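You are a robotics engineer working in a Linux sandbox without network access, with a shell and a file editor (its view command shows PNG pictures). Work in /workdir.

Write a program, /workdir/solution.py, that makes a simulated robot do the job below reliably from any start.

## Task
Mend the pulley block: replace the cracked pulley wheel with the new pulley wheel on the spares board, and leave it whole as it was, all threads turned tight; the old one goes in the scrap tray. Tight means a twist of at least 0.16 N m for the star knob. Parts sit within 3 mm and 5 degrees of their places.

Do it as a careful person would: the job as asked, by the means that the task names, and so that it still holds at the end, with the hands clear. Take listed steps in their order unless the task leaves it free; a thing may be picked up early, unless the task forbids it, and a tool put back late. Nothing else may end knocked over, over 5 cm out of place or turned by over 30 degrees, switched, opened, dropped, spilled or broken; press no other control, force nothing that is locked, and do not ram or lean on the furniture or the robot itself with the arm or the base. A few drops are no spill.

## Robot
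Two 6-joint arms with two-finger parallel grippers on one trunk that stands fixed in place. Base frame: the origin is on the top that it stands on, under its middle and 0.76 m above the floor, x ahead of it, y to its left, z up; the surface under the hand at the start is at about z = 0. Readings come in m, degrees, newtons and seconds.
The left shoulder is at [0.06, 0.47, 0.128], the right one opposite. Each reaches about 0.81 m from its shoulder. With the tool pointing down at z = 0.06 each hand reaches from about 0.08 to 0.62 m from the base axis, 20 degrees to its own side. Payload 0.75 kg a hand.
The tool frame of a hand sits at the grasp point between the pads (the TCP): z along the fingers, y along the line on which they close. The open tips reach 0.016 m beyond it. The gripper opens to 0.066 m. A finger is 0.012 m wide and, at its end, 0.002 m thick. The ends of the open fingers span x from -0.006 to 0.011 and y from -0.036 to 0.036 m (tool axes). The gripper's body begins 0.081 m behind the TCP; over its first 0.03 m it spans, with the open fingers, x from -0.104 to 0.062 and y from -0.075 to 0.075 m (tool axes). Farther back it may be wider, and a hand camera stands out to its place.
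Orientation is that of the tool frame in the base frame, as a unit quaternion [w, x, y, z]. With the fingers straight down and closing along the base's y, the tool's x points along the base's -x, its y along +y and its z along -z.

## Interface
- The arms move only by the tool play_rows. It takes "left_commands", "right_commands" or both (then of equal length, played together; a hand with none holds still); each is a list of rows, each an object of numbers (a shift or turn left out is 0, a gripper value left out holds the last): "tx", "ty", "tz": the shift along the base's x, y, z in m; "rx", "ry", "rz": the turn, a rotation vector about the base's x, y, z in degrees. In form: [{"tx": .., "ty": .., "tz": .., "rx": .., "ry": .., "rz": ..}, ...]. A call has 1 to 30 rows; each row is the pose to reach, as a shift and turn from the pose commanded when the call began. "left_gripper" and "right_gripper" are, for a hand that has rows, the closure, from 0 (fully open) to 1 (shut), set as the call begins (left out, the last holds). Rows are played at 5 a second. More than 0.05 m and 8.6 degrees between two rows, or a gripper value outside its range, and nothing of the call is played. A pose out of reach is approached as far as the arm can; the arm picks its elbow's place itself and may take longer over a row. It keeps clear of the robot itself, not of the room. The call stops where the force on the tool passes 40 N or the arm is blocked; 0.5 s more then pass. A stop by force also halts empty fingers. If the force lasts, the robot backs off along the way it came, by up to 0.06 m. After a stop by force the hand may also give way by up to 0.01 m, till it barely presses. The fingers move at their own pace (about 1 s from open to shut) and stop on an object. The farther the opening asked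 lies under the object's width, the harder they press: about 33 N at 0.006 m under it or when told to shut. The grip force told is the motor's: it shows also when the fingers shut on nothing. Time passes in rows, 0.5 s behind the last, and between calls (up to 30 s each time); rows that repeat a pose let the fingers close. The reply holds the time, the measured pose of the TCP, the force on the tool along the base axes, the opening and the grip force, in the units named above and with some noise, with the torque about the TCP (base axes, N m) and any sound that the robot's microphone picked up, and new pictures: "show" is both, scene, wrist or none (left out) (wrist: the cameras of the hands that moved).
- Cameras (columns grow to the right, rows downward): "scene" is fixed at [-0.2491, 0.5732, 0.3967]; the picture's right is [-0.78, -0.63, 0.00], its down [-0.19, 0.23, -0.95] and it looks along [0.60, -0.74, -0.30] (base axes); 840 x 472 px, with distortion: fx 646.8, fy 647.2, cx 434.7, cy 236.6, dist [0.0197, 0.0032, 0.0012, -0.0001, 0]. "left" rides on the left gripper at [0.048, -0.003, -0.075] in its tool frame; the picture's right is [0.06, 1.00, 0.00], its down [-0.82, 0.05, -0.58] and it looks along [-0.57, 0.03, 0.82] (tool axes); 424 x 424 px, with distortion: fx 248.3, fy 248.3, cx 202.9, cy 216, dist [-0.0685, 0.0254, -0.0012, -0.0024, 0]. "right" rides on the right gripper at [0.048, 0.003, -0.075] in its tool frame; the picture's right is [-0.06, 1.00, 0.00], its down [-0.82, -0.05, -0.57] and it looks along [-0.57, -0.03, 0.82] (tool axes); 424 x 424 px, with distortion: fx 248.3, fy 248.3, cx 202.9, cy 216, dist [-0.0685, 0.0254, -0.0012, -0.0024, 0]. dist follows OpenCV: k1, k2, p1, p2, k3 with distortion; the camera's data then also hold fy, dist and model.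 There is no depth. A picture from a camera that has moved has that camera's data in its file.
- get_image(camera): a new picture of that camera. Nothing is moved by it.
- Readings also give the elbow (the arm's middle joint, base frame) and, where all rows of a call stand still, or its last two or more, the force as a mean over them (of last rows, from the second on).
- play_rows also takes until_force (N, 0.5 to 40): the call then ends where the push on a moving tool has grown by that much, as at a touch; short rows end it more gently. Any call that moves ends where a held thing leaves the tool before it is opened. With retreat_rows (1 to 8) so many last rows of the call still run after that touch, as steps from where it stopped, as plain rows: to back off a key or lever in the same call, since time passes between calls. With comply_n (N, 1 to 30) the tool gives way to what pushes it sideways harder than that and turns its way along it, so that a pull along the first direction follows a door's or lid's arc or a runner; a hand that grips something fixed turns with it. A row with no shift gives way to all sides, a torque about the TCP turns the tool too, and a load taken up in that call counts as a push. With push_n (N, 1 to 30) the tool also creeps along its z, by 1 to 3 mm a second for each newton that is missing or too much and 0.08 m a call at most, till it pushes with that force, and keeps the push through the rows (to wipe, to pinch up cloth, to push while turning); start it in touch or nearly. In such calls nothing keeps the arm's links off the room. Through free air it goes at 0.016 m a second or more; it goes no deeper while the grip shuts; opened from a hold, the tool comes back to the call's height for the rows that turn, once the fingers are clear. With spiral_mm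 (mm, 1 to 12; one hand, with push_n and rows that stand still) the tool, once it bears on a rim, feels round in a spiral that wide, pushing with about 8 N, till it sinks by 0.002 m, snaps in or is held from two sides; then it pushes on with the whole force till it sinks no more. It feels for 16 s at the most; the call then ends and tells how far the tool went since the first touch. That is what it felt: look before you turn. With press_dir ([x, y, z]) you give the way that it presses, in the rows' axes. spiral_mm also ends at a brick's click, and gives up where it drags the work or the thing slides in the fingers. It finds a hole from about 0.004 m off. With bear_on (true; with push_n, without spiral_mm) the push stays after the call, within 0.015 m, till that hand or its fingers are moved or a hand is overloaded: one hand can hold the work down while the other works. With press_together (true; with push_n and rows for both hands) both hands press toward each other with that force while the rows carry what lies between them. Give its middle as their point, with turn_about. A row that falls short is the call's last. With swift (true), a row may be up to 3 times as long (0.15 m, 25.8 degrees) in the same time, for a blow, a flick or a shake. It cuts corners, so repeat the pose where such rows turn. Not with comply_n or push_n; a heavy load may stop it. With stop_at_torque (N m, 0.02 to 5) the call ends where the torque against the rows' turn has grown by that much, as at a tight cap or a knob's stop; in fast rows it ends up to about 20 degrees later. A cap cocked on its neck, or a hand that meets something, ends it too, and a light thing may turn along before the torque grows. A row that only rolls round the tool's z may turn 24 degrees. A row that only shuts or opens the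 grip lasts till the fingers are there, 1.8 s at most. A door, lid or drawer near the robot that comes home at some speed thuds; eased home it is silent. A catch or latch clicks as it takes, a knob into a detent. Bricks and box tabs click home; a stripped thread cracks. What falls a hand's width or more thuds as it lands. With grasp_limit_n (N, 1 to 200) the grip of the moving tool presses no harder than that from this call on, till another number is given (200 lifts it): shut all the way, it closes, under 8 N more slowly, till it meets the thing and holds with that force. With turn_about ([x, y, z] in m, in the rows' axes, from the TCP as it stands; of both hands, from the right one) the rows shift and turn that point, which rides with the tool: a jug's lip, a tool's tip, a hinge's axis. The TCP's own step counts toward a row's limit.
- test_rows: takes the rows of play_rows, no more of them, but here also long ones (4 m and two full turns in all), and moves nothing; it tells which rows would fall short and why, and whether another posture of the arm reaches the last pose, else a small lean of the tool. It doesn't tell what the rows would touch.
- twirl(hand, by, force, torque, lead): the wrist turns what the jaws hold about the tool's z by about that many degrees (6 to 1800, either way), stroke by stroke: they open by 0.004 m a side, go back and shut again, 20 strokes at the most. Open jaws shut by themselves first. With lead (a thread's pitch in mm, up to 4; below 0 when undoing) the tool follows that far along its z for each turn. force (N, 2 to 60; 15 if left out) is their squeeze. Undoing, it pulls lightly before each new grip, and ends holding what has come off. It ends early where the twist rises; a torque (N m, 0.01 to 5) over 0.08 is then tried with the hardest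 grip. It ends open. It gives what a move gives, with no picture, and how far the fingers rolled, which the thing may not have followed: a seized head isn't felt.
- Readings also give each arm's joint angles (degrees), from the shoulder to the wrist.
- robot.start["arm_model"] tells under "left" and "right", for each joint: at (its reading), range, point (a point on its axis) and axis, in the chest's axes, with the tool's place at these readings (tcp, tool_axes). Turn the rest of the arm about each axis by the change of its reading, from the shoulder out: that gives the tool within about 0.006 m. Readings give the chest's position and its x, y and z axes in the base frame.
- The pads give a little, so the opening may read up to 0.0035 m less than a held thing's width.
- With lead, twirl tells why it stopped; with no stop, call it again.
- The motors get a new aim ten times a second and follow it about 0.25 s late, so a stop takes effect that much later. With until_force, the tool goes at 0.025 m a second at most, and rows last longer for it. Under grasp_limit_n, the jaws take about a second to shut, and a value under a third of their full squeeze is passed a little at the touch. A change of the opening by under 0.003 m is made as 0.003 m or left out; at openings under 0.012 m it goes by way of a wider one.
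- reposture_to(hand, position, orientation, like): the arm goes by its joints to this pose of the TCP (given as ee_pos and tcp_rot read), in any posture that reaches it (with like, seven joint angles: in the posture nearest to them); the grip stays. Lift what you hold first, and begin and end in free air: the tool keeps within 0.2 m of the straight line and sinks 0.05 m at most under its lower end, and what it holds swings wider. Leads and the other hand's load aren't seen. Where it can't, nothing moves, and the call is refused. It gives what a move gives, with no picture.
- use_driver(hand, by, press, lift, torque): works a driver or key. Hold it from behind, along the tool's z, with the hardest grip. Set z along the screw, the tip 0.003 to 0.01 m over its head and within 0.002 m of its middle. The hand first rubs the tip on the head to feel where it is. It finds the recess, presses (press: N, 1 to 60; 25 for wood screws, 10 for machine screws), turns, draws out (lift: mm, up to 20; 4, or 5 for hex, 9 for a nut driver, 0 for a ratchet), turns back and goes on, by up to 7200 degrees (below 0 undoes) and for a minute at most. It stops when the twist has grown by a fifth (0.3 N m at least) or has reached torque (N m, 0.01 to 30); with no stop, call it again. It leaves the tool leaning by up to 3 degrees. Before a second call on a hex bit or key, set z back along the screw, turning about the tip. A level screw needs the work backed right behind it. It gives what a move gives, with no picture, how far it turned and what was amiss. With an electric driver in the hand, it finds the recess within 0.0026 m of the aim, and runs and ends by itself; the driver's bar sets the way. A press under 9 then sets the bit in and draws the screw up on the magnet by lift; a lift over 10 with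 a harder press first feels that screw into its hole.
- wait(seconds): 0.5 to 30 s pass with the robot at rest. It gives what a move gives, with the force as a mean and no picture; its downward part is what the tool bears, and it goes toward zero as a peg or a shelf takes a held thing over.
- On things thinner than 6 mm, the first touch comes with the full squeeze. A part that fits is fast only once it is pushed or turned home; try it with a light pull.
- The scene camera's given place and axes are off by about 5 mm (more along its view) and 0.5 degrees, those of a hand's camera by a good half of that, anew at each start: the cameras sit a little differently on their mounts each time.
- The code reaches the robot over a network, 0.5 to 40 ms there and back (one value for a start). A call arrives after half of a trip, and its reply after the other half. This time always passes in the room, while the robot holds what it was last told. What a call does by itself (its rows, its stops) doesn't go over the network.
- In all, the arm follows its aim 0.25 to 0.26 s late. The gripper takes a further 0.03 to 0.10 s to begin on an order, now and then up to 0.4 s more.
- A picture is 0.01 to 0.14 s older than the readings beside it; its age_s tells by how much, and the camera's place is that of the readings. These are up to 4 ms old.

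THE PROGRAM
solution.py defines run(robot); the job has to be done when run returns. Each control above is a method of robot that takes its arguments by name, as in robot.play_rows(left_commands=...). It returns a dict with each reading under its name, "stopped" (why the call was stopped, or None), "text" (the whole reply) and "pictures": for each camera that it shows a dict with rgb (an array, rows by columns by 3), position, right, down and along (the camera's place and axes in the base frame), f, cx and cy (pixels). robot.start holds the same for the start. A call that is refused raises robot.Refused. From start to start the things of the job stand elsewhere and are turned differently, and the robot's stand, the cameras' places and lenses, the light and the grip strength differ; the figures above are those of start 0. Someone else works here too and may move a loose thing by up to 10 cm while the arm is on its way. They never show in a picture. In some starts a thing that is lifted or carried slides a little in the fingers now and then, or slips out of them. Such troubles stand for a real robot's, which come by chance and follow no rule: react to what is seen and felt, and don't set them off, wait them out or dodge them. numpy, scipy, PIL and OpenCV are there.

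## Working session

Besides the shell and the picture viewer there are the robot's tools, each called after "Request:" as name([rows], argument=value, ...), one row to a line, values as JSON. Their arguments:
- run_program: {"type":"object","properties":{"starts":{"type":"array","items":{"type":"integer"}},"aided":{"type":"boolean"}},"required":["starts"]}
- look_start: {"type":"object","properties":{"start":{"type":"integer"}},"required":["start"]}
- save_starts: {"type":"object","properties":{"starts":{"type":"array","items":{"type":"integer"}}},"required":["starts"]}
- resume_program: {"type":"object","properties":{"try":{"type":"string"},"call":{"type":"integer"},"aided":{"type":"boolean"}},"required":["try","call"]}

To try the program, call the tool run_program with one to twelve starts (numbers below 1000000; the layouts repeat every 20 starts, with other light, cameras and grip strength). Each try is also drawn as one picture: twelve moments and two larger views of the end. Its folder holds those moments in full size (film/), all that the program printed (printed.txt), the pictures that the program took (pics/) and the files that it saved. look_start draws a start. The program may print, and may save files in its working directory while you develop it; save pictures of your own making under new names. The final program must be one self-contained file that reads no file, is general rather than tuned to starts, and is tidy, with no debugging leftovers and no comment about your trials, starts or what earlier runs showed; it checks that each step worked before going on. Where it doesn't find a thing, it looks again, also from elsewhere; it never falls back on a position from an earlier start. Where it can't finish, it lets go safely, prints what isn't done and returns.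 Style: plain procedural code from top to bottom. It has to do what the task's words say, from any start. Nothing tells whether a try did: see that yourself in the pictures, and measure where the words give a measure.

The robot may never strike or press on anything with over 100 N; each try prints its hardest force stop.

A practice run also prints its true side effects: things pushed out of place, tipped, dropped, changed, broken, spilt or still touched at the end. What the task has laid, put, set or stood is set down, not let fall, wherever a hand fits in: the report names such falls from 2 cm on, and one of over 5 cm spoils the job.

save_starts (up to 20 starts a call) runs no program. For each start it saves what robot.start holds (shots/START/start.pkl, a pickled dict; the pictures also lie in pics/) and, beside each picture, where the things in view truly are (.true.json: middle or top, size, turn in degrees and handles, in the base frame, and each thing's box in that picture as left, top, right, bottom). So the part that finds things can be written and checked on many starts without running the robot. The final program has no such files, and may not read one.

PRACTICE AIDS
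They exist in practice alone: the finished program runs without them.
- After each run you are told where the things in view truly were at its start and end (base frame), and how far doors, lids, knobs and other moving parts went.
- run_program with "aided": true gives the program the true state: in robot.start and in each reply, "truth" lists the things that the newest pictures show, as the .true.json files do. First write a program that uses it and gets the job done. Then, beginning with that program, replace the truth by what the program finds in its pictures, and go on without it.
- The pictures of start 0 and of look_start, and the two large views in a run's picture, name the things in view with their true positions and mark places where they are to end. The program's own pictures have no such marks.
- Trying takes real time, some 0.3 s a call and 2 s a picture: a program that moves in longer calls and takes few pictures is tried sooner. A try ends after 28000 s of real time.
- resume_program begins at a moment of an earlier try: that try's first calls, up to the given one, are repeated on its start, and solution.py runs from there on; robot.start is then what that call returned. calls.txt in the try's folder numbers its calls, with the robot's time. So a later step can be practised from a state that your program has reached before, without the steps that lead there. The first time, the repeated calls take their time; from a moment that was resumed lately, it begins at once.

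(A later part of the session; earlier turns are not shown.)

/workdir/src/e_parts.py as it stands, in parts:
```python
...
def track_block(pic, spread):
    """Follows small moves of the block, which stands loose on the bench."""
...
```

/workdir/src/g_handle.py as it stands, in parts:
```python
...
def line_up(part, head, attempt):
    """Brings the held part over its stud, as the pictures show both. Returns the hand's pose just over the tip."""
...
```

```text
                                                                                                                                                                                                                                                                                                                                                                                                                                                                                                                                                                                                                                                                                                                                                                                                                                                                                                                                                                                                                                                                                                                                                                                                                                                                                                                                                                                                                                                                                                                                                                                                                                                                                                                                                                                                                                                                                                                                                                                                           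                                                                                                                                                                                                                                                                                                                                                                                                                                                                                                                                                     
done
calls 660 real 953 sim 1383.0

start 14: the program ran to its end; ended at 1428 s after 656 calls; force stops 0; side effects: none; picture: runs/015_start14/film.png
truly, at the start (base frame, m): pulley bracket middle [0.312, -0.175, 0.038], turned -114.0 degrees; brass spacer middle [0.332, -0.13, 0.046], turned -114.0 degrees; pulley wheel middle [0.332, -0.13, 0.031], turned -114.0 degrees; nylon washer middle [0.332, -0.13, 0.062], turned -114.0 degrees; brass spacer middle [0.292, -0.221, 0.046], turned -114.0 degrees; pulley wheel middle [0.238, -0.46, 0.017], turned -104.0 degrees; nylon washer middle [0.292, -0.221, 0.062], turned -114.0 degrees; cover plate middle [0.312, -0.175, 0.054], turned -114.0 degrees; star knob middle [0.332, -0.13, 0.079], turned -114.0 degrees; star knob middle [0.292, -0.221, 0.079], turned -114.0 degrees; cracked pulley wheel middle [0.292, -0.221, 0.031], turned -114.0 degrees; scrap top [0.243, 0.148, 0.004], turned -81.0 degrees; shorts middle [0.489, 0.559, 0.01], its own corners (two of the hem, then the upper outer ends) [[0.227, 0.656, 0.002], [0.277, 0.425, 0.002], [0.742, 0.488, 0.014], [0.687, 0.686, 0.002]], the middle of its top edge [0.722, 0.569, 0.006], 49% lying open; tee shirt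 middle [0.486, 0.36, 0.022], its own corners (two of the hem, then the upper outer ends) [[0.741, 0.246, 0.003], [0.741, 0.408, 0.009], [0.396, 0.455, 0.035], [0.385, 0.253, 0.046]], the middle of its top edge [0.265, 0.364, 0.008], 34% lying open; sports vest middle [0.47, 0.657, 0.037], its own corners (two of the hem, then the upper outer ends) [[0.264, 0.697, 0.002], [0.693, 0.634, 0.009], [0.564, 0.665, 0.041], [0.338, 0.698, 0.04]], the middle of its top edge [0.446, 0.671, 0.072], 30% lying open; table box left latch middle [0.287, -0.527, 0.119], turned to 148.0 degrees (shut 0.0, open 150.0)
truly, at the end (base frame, m): pulley bracket middle [0.306, -0.179, 0.038], turned -114.0 degrees; brass spacer middle [0.326, -0.133, 0.046], turned -114.0 degrees; pulley wheel middle [0.326, -0.133, 0.031], turned -114.0 degrees; nylon washer middle [0.325, -0.133, 0.062], turned -113.0 degrees; brass spacer middle [0.285, -0.224, 0.046], turned -113.0 degrees; pulley wheel middle [0.285, -0.224, 0.031], turned -113.0 degrees; nylon washer middle [0.286, -0.224, 0.062], turned -114.0 degrees; cover plate middle [0.305, -0.179, 0.054], turned -114.0 degrees; star knob middle [0.326, -0.133, 0.079], turned 129.0 degrees; star knob middle [0.285, -0.224, 0.079], turned 120.0 degrees; cracked pulley wheel middle [0.237, 0.135, 0.014], turned -107.0 degrees; scrap top [0.243, 0.148, 0.004], turned -81.0 degrees; shorts middle [0.489, 0.559, 0.01], its own corners (two of the hem, then the upper outer ends) [[0.227, 0.656, 0.002], [0.277, 0.425, 0.002], [0.742, 0.488, 0.014], [0.687, 0.686, 0.002]], the middle of its top edge [0.722, 0.569, 0.006], 49% lying open; tee shirt middle [0.486, 0.36, 0.022], its own corners (two of the hem, then the upper outer ends) [[0.741, 0.246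, 0.003], [0.741, 0.408, 0.009], [0.396, 0.455, 0.035], [0.385, 0.253, 0.046]], the middle of its top edge [0.265, 0.364, 0.008], 34% lying open; sports vest middle [0.47, 0.657, 0.037], its own corners (two of the hem, then the upper outer ends) [[0.264, 0.697, 0.002], [0.693, 0.634, 0.009], [0.564, 0.665, 0.041], [0.338, 0.698, 0.04]], the middle of its top edge [0.446, 0.671, 0.072], 30% lying open; spares board middle [0.254, -0.394, 0.011], turned -93.0 degrees
truly, parts that move: table box left latch turns from 0 (shut) to 150 (open) degrees: 148 at the start, 148 to 148 on the way, 148 at the end
                                                                                                                                                                                                                                                                                                                                                                                                                                                                                                                                                                                                                                                                                                                                                                                                                                                                                                                                                                                                                                                                                                                                                                                                                                                                                                                                                                                                                                                                                                                                                                                                                                                                                                                                                                                                                                                         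                                                                                                                                                                                                                                                                                                                                                                                                                                                                                                                                                                                                                                                                                                      
done
calls 656 real 1011 sim 1428.4

start 15: the program ran to its end; ended at 1772 s after 821 calls; force stops 0; side effects: none; picture: runs/015_start15/film.png
truly, at the start (base frame, m): pulley bracket middle [0.306, -0.097, 0.038], turned -114.0 degrees; brass spacer middle [0.327, -0.051, 0.046], turned -114.0 degrees; pulley wheel middle [0.327, -0.051, 0.031], turned -114.0 degrees; nylon washer middle [0.327, -0.051, 0.062], turned -114.0 degrees; pulley wheel middle [0.312, -0.375, 0.019], turned -112.0 degrees; nylon washer middle [0.286, -0.143, 0.062], turned -114.0 degrees; cover plate middle [0.306, -0.097, 0.054], turned -114.0 degrees; star knob middle [0.327, -0.051, 0.079], turned -114.0 degrees; star knob middle [0.286, -0.143, 0.079], turned -114.0 degrees; cracked pulley wheel middle [0.286, -0.143, 0.031], turned -114.0 degrees; scrap top [0.24, 0.143, 0.004], turned -86.0 degrees; scrap tray middle [0.24, 0.143, 0.016], turned -86.0 degrees; spares board middle [0.298, -0.343, 0.011], turned -90.0 degrees; pulley block leaflet middle [0.544, -0.112, 0.133],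 turned -98.0 degrees; table box left latch middle [0.337, -0.527, 0.119], turned to 148.0 degrees (shut 0.0, open 150.0); tee shirt middle [0.536, 0.36, 0.022], its own corners (two of the hem, then the upper outer ends) [[0.791, 0.246, 0.003], [0.791, 0.408, 0.009], [0.446, 0.455, 0.035], [0.435, 0.253, 0.046]], the middle of its top edge [0.315, 0.364, 0.008], 34% lying open
truly, at the end (base frame, m): pulley bracket middle [0.302, -0.101, 0.038], turned -114.0 degrees; pulley wheel middle [0.323, -0.055, 0.031], turned -114.0 degrees; nylon washer middle [0.323, -0.055, 0.062], turned -114.0 degrees; pulley wheel middle [0.281, -0.146, 0.031], turned -144.0 degrees; nylon washer middle [0.282, -0.147, 0.062], turned -112.0 degrees; cover plate middle [0.302, -0.101, 0.054], turned -114.0 degrees; star knob middle [0.323, -0.055, 0.079], turned 132.0 degrees; star knob middle [0.282, -0.146, 0.079], turned 130.0 degrees; cracked pulley wheel middle [0.235, 0.131, 0.014], turned -106.0 degrees; scrap top [0.24, 0.143, 0.004], turned -86.0 degrees; pulley block leaflet middle [0.544, -0.112, 0.133], turned -98.0 degrees; spares board middle [0.298, -0.343, 0.011], turned -90.0 degrees; scrap tray middle [0.24, 0.143, 0.016], turned -86.0 degrees; tee shirt middle [0.536, 0.36, 0.022], its own corners (two of the hem, then the upper outer ends) [[0.791, 0.246, 0.003], [0.791, 0.408, 0.009], [0.446, 0.455, 0.035], [0.435, 0.253, 0.046]], the middle of its top edge [0.315, 0.364, 0.008], 34% lying open; shorts middle [0.539, 0.559, 0.01], its own corners (two of the hem, then the upper outer ends) [[0.277, 0.656, 0.002], [0.327, 0.425, 0.002], [0.792, 0.488, 0.014], [0.737, 0.686, 0.002]], the middle of its top edge [0.772, 0.569, 0.006], 49% lying open; table box left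 latch middle [0.337, -0.527, 0.119], turned to 148.0 degrees (shut 0.0, open 150.0)
truly, parts that move: table box left latch turns from 0 (shut) to 150 (open) degrees: 148 at the start, 148 to 148 on the way, 148 at the end
                                                                                                                                                                                                                                                                                                                                                                                                                                                                                                                                                                                                                                                                                                                                                                                                                                                                                                                                                                                                                                                                                                                                                                                                                                                                                                                                                                                                                                                                                                                                                                                                                                                                                                                                                                                                                                                                                                                                                                                                                                                                                                                                                                                                                                                           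                                                                                                                                                                                                                                                                                                    
done
calls 821 real 1286 sim 1771.6
```

```bash
cd /workdir
cat > my/sum.sh <<'E'
#!/bin/sh
# sum.sh RUN : unusual events of each start
for d in /workdir/runs/$1_start*; do echo "== $(basename $d) $(tail -2 $d/printed.txt | tr '\n' ' ' | cut -c1-110)"; grep -v '^ *$' $d/printed.txt | awk '$1>45' | grep -E 'STOPPED|TEXT|find_dropped|> search|drag_clear|take_anew|blindly|-> None [0-9]|track_block.*False|line_up.*, [1-9]\)|park\(new' | grep -v 'torque grew' | sed 's/^ *//' | cut -c1-${2:-130} | head -${3:-14}; done
E
chmod +x my/sum.sh; my/sum.sh 015
```

```text
== 015_start0 done calls 696 real 1023 sim 1472.1 
320 > park(new wheel)
379 find(spacer, pic, <[ 224.4 -115.9   41. ] y98 t0.4>, 0.008, 6) -> None 21 0.66
442 > line_up(washer, 0, 1)
468 find(washer, pic, <[ 174.5 -225.3   15.8] y98 t0.2>, 0.008, 6) -> None 33 0.72
== 015_start1 done calls 646 real 979 sim 1364.5 
314 > park(new wheel)
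372 find(spacer, pic, <[ 205.1 -204.7   40.8] y69 t0.2>, 0.008, 6) -> None 19 0.58
== 015_start10 done calls 671 real 957 sim 1411.0 
322 > park(new wheel)
375 find(spacer, pic, <[ 322.7 -209.5   88.8] y92 t0.3>, 0.008, 6) -> None 31 0.79
382 find(spacer, pic, <[ 322.6 -208.7   40.1] y92 t0.1>, 0.008, 6) -> None 22 0.69
438 find(washer, pic, <[ 318.2 -109.3   59.1] y93 t0.7>, 0.008, 6) -> None 16 0.38
461 find(washer, pic, <[ 322.8 -208.9   56.9] y93 t0.3>, 0.008, 6) -> None 14 0.38
571 > search(star knob, [ 0.23 -0.25 -0.  ])
== 015_start11 done calls 630 real 1025 sim 1351.4 
307 > park(new wheel)
364 find(spacer, pic, <[ 243.1 -186.2   41.7] y50 t0.3>, 0.008, 6) -> None 24 0.71
== 015_start12 done calls 672 real 962 sim 1426.8 
205 STOPPED stopped in row 1 (right hand): the force on the tool passed its limit at 51 N (the readings are from after the stop); 
309 > park(new wheel)
370 find(spacer, pic, <[ 236.  -205.8   42. ] y120 t0.2>, 0.008, 6) -> None 18 0.64
473 > take_anew(star knob)
== 015_start13 done calls 660 real 953 sim 1383.0 
313 > park(new wheel)
426 find(washer, pic, <[275.9 -74.7  56.9] y40 t0.3>, 0.008, 6) -> None 24 0.89
== 015_start14 done calls 656 real 1011 sim 1428.4 
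314 > park(new wheel)
373 find(spacer, pic, <[ 297.3 -221.6   41.2] y66 t0.1>, 0.008, 6) -> None 20 0.71
== 015_start15 done calls 821 real 1286 sim 1771.6 
226 find(washer, pic, <[180.2   4.9  41.2] y66 t0.2>, 0.008, 6) -> None 35 0.76
313 > park(new wheel)
334 > park(new wheel)
371 > line_up(new wheel, 0, 1)
373 find(new wheel, pic, <[ 276.  -144.7   86.8] y66 t0.3>, 0.008, 6) -> None 75 0.75
387 > line_up(new wheel, 0, 2)
387 > take_anew(new wheel)
387 > park(new wheel)
445 find(spacer, pic, <[ 275.8 -145.3   40.7] y66 t0.3>, 0.008, 6) -> None 20 0.61
476 > line_up(cover plate, 0, 1)
478 > take_anew(cover plate)
502 STOPPED stopped in row 6 (right hand): the held thing left the tool; the commanded pose is now the measured one
502 > find_dropped(cover plate)
504 > search(cover plate, [ 0.21 -0.06  0.1 ], [0.   0.01 0.02 0.04 0.05 0.06 0.07])
== 015_start6 done calls 688 real 1005 sim 1460.2 
324 > park(new wheel)
387 find(spacer, pic, <[ 265.6 -161.6   40.1] y87 t0.1>, 0.008, 6) -> None 20 0.62
435 find(washer, pic, <[273.  -63.3  83.3] y87 t0.6>, 0.008, 6) -> None 30 0.67
448 > line_up(washer, 0, 1)
458 find(washer, pic, <[271.6 -61.5  58.5] y87 t0.3>, 0.008, 6) -> None 19 0.51
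484 find(washer, pic, <[ 265.7 -162.1   57.8] y87 t0.0>, 0.008, 6) -> None 20 0.49
== 015_start7 done calls 628 real 973 sim 1378.9 
300 > park(new wheel)
354 find(spacer, pic, <[ 234.7 -284.3   41.2] y71 t0.1>, 0.008, 6) -> None 24 0.73
360 find(cover plate, pic, <[ 150.9 -239.4   -0.5] y71 t0.1>, 0.02, 12) -> None 75 0.77
360 > search(cover plate, [ 0.15 -0.24 -0.  ])
428 find(washer, pic, <[ 235.2 -285.4   87.5] y71 t0.2>, 0.008, 6) -> None 31 0.65
434 find(washer, pic, <[ 235.  -284.3   58.4] y70 t0.1>, 0.008, 6) -> None 16 0.43
== 015_start8 Trouble('the new wheel could not be gripped') calls 403 real 512 sim 833.5 
278 find(spacer, pic, <[  75.4 -203.8    0. ] y47 t0.0>, 0.02, 12) -> None 31 0.60
278 > search(spacer, [ 0.08 -0.2   0.  ])
320 TEXT right hand out of reach, approached as far as the arm can: row 9 (row 9: the arm would meet the robot's body; short by 0.
332 TEXT right hand out of reach, approached as far as the arm can: row 8 (row 8: the arm would meet the robot's body; short by 0.
340 TEXT right hand out of reach, approached as far as the arm can: row 3 (row 3: the arm would meet the robot's body; short by 0.
341 TEXT right hand out of reach, approached as far as the arm can: row 3 (row 3: the arm would meet the robot's body; short by 0.
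342 TEXT right hand out of reach, approached as far as the arm can: row 5 (row 5: the arm would meet the robot's body; short by 0.
343 TEXT right hand out of reach, approached as far as the arm can: row 5 (row 5: the arm would meet the robot's body; short by 0.
344 TEXT right hand out of reach, approached as far as the arm can: row 4 (row 4: the arm would meet the robot's body; short by 0.
345 TEXT right hand out of reach, approached as far as the arm can: row 4 (row 4: the arm would meet the robot's body; short by 0.
346 TEXT right hand out of reach, approached as far as the arm can: row 1 (row 1: the arm would meet the robot's body; short by 0.
365 TEXT right hand out of reach, approached as far as the arm can: row 13 (row 13: the arm would meet the robot's body; short by 
368 TEXT right hand out of reach, approached as far as the arm can: row 1 (row 1: the arm would meet the robot's body; short by 0.
369 TEXT right hand out of reach, approached as far as the arm can: row 3 (row 3: the arm would meet the robot's body; short by 0.
== 015_start9 done calls 700 real 1038 sim 1524.7 
323 > park(new wheel)
376 > take_anew(spacer)
410 find(spacer, pic, <[ 295.2 -101.    41.6] y143 t0.2>, 0.008, 6) -> None 19 0.68
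```

```bash
cd /workdir && grep -v '^ *$' runs/015_start8/printed.txt | awk '$1>=296 && $1<=348' | sed 's/^ *//' | cut -c1-190 | grep -v '> locate' | head -60; echo; grep -v '^ *$' runs/015_start12/printed.txt | awk '$1>=198 && $1<=210' | sed 's/^ *//' | cut -c1-190
```

```text
296 grip(0) -> None hand [-50.7   0.7  41.8] h0 z[19.6  0.1] q7 45 gap 55.1 F[-0.9, -0.3, 6.3] M[-0.06, 0.0, -0.08]
298 creep(0.1088) -> 0.0006825 hand [-51.5   0.8 108.1] h0 z[19.3 -0.1] q7 39 gap 55.1 F[-0.1, 0.4, -8.7] M[0.27, -0.07, 0.1]
298 > scrap(cracked wheel, scrap tray)
300 find(cracked wheel, pic, <[211.5 137.3  97.6] y75 t0.9>, 0.008, 6) -> <[211.5 137.   97.3] y75 t0.7> 71 0.87 true-est [14.4 -1.2 -0.3] yaw -106.0 tilt 1
300 check_hold(cracked wheel) -> pic <[ 6.8 -0.1 20. ] y180 t160.1>
300 find(scrap tray, pic, <[216.9 150.8   0.6] y-2 t0.2>, 0.02) -> <[217.4 151.1   0.7] y-2 t0.2> 44 1.00 true-est [14.7 -2.2 -0.7] yaw -92.0 tilt 0
300 > lower(cracked wheel, <[213.5 136.1  30. ] y-104 t160.0>, 0.004)
302 creep(0.02371, 0.002) -> 0.002089 hand [166.5 141.8  25.8] h29 z[17.4  9.7] q7 -1 gap 55.1 F[0.0, 4.6, 5.8] M[-0.4, 0.02, -0.03]
303 grip(0.0641) -> None hand [166.4 141.7  25.4] h29 z[17.4  9.7] q7 -1 gap 64.1 F[-1.9, -5.3, 2.3] M[-0.02, -0.03, 0.0]
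304 creep(0.0494, 0.004) -> 0.008085 hand [165.2 141.6  41.3] h29 z[16.6  9.4] q7 -1 gap 64.1 F[-0.8, -1.7, -5.7] M[0.23, -0.14, 0.0]
306 find(cracked wheel, pic, <[214.2 137.9   4. ] y0 t0.0>, 0.02, 12) -> <[214.5 138.5   4. ] y-0 t0.0> 87 0.91 true-est [14.5 -2.5  0. ] yaw -105.0 tilt 0
308 find(scrap tray, pic, <[217.4 151.1   0.7] y-2 t0.2>, 0.02, 12) -> <[217.3 150.2   0.7] y-1 t0.3> 79 0.92 true-est [14.8 -1.3 -0.7] yaw -92.0 tilt 0
308 > put_on(new wheel)
308 > sight_block()
310 track_block(pic, 8) -> True <[201.7 -81.1   0. ] y47 t0.0> true ([0.214, -0.083, 0.038], -134.0, 0)
310 > take(new wheel, 91.83, -10)
312 find(new wheel, pic, <[ 211.9 -400.7    9.6] y-0 t0.0>, 0.02, 12) -> <[ 212.2 -400.5    9.3] y-0 t0.1> 101 0.94 true-est [ 8.8 -1.5 -0.3] yaw 41.0 tilt 0
312 > try_to_take(new wheel, 91.83, -10)
313 grip(0.0722) -> None hand [-222.7 -227.2  154.4] h-0 z[ 0.9 -0.2] q7 -23 gap 64.1 F[6.0, 4.4, 1.6] M[0.04, -0.28, -0.01]
315 creep(0.06768, 0.002) -> -0.0005899 hand [-220.7 -223.3   68.3] h45 z[-6.9 -7.3] q7 -52 gap 64.1 F[1.0, 1.2, -7.1] M[0.12, -0.26, 0.05]
316 find(new wheel, pic, <[ 212.2 -400.5    9.3] y-0 t0.1>, 0.01) -> <[ 213.  -400.5    8.6] y-0 t0.0> 79 0.73 true-est [ 8.  -1.5  0.4] yaw 41.0 tilt 0
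319 settle(<[ 212.9 -395.8   51. ] y-88 t170.0>) -> None hand [-221.3 -224.2   51.2] h45 z[-6.9 -7. ] q7 -52 gap 64.1 F[0.0, 0.2, 6.6] M[-0.16, 0.21, -0.07]
320 TEXT right hand out of reach, approached as far as the arm can: row 9 (row 9: the arm would meet the robot's body; short by 0.004 m and 0.0 degrees)
320 creep(0.02798, 0.002) -> 0.01011 hand [-220.9 -224.4   38.1] h45 z[-6.8 -7. ] q7 -51 gap 64.1 F[0.6, 0.3, 5.3] M[-0.14, 0.25, -0.03]
321 creep(0.05168, 0.004) -> -0.01011 hand [-220.2 -223.7   61.8] h45 z[-6.5 -7. ] q7 -53 gap 64.1 F[1.5, 1.6, -8.0] M[0.13, -0.25, 0.03]
323 find(new wheel, pic, <[ 213.  -400.5    8.6] y-0 t0.0>, 0.02, 12) -> <[ 212.4 -400.6    8.5] y-0 t0.1> 104 0.96 true-est [ 8.6 -1.4  0.5] yaw 41.0 tilt 0
323 > try_to_take(new wheel, 91.83, -10)
324 grip(0.0722) -> None hand [-222.7 -227.7  160.1] h0 z[ 0.4 -0.2] q7 -24 gap 64.1 F[2.2, 1.8, -2.3] M[-0.16, 0.25, 0.03]
326 creep(0.06686, 0.002) -> 0.0002845 hand [-224.8 -223.4   66.6] h45 z[-7.6 -6.8] q7 -53 gap 64.1 F[1.2, 0.3, -9.4] M[0.13, -0.26, 0.05]
327 find(new wheel, pic, <[ 212.4 -400.6    8.5] y-0 t0.1>, 0.01) -> <[ 213.1 -400.3    8.3] y-0 t0.1> 81 0.75 true-est [ 7.9 -1.7  0.7] yaw 41.0 tilt 0
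331 settle(<[ 212.9 -395.6   50.7] y-88 t170.0>) -> None hand [-221.2 -224.2   50.6] h45 z[-7.  -7.3] q7 -52 gap 64.1 F[1.1, -0.8, 6.5] M[-0.18, 0.25, -0.04]
332 TEXT right hand out of reach, approached as far as the arm can: row 8 (row 8: the arm would meet the robot's body; short by 0.003 m and 0.0 degrees)
332 creep(0.02766, 0.002) -> 0.01139 hand [-221.7 -223.5   39. ] h45 z[-7.2 -7. ] q7 -51 gap 64.1 F[0.9, 0.5, 5.3] M[-0.15, 0.27, -0.05]
333 creep(0.05085, 0.004) -> -0.01154 hand [-223.1 -223.2   62.4] h45 z[-7.5 -7. ] q7 -53 gap 64.1 F[1.7, 0.5, -8.9] M[0.17, -0.25, 0.07]
335 find(new wheel, pic, <[ 213.1 -400.3    8.3] y-0 t0.1>, 0.02, 12) -> <[ 212.2 -400.7    8.3] y-0 t0.1> 106 0.98 true-est [ 8.8 -1.3  0.7] yaw 41.0 tilt 0
335 > try_to_take(new wheel, 126.8, -10)
336 grip(0.0722) -> None hand [-218.8 -229.1  160.9] h-0 z[-0.1 -0.1] q7 -23 gap 64.1 F[2.3, 1.9, -3.5] M[-0.16, 0.23, 0.04]
338 creep(0.06664, 0.002) -> -0.002086 hand [-229.7 -220.4   68.7] h80 z[-1.8 -9.5] q7 -85 gap 64.1 F[1.4, 1.0, -8.6] M[0.15, -0.24, 0.04]
339 find(new wheel, pic, <[ 212.2 -400.7    8.3] y-0 t0.1>, 0.01) -> <[ 213.  -400.6    8.2] y-0 t0.1> 83 0.77 true-est [ 8.  -1.4  0.8] yaw 41.0 tilt 0
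340 TEXT right hand out of reach, approached as far as the arm can: row 3 (row 3: the arm would meet the robot's body; short by 0.006 m and 0.0 degrees)
341 TEXT right hand out of reach, approached as far as the arm can: row 3 (row 3: the arm would meet the robot's body; short by 0.004 m and 1.0 degrees)
342 TEXT right hand out of reach, approached as far as the arm can: row 5 (row 5: the arm would meet the robot's body; short by 0.005 m and 1.0 degrees)
343 TEXT right hand out of reach, approached as far as the arm can: row 5 (row 5: the arm would meet the robot's body; short by 0.003 m and 1.0 degrees)
344 TEXT right hand out of reach, approached as far as the arm can: row 4 (row 4: the arm would meet the robot's body; short by 0.003 m and 1.0 degrees)
345 TEXT right hand out of reach, approached as far as the arm can: row 4 (row 4: the arm would meet the robot's body; short by 0.004 m and 1.0 degrees)
345 settle(<[ 210.2 -396.9   50.6] y-53 t170.0>) -> None hand [-228.6 -221.    63.9] h79 z[-2.6 -8.2] q7 -85 gap 64.1 F[1.6, -0.2, 4.4] M[-0.18, 0.26, -0.03]
346 TEXT right hand out of reach, approached as far as the arm can: row 1 (row 1: the arm would meet the robot's body; short by 0.008 m and 1.0 degrees)
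346 creep(0.02759, 0.002) -> 0.03612 hand [-228.8 -221.    63.7] h79 z[-2.6 -8.2] q7 -85 gap 64.1 F[1.4, -0.3, 4.7] M[-0.16, 0.24, -0.04]
347 creep(0.05064, 0.004) -> -0.03404 hand [-223.5 -222.    84.7] h78 z[-2.4 -8.4] q7 -85 gap 64.1 F[0.7, 2.4, -8.8] M[0.17, -0.26, 0.05]

198 creep(0.0763, 0.002) -> -6.122e-05 hand [-46.7   0.5  76.2] h0 z[-0.4  0. ] q7 -63 gap 31.3 F[1.3, 1.2, 7.7] M[-0.18, 0.2, -0.05]
199 grip(0) -> None hand [-46.7  -0.2  76.2] h0 z[-0.1 -0.1] q7 -63 gap 22.3 F[-0.2, 0.5, 10.7] M[-0.07, 0.09, -0.06]
200 creep(0.1062) -> 0.002209 hand [-46.6   0.1 104. ] h0 z[-0.2 -0.1] q7 -63 gap 22.3 F[0.8, 0.3, -7.9] M[0.23, -0.12, 0.0]
200 > park(washer)
200 free_spot(washer) -> <[ 200. -315.    0.] y120 t0.0> 
202 find(washer, pic, <[ 200.7 -316.1   42.1] y120 t0.4>, 0.008, 6) -> <[ 200.3 -315.9   42.2] y120 t0.4> 31 0.67 true-est [-3.3 -8.1 -0.2] yaw -62.0 tilt 0
202 check_hold(washer) -> pic <[ 2.9  0.2 18.2] y-180 t179.8>
202 > lower(washer, <[ 198.7 -312.3   18.2] y-60 t179.8>, 0)
204 creep(0.01667, 0.002) -> 0.001146 hand [-123.7   86.1   17.8] h-0 z[-0.3 -0. ] q7 -70 gap 22.3 F[-2.3, -2.9, 23.0] M[-0.17, 0.01, -0.11]
205 STOPPED stopped in row 1 (right hand): the force on the tool passed its limit at 51 N (the readings are from after the stop); the commanded pose is now the measured one
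205 grip(0.0313) -> None hand [-124.1   89.1   18.2] h-1 z[0.  0.4] q7 -71 gap 25.6 F[-0.3, -2.6, -0.3] M[0.08, 0.04, -0.07]
206 creep(0.03017, 0.004) -> -0.002289 hand [-122.2   85.2   32.5] h-0 z[ 0.1 -0.4] q7 -70 gap 25.6 F[0.4, 0.2, -8.5] M[0.17, -0.2, 0.07]
206 > locate(washer)
208 find(washer, pic, <[ 199.7 -315.8   -0. ] y120 t0.0>, 0.02, 12) -> <[ 198.4 -315.1   -0.1] y120 t0.0> 50 0.83 true-est [-3.4 -8.9  0.1] yaw -63.0 tilt 0
208 > take_off(washer)
208 > take(washer)
208 > sight_block()
210 track_block(pic, 8) -> True <[ 211.4 -163.     0. ] y120 t0.0> true ([0.212, -0.172, 0.038], -62.0, 0)
210 > try_to_take(washer, 120, 0)
```

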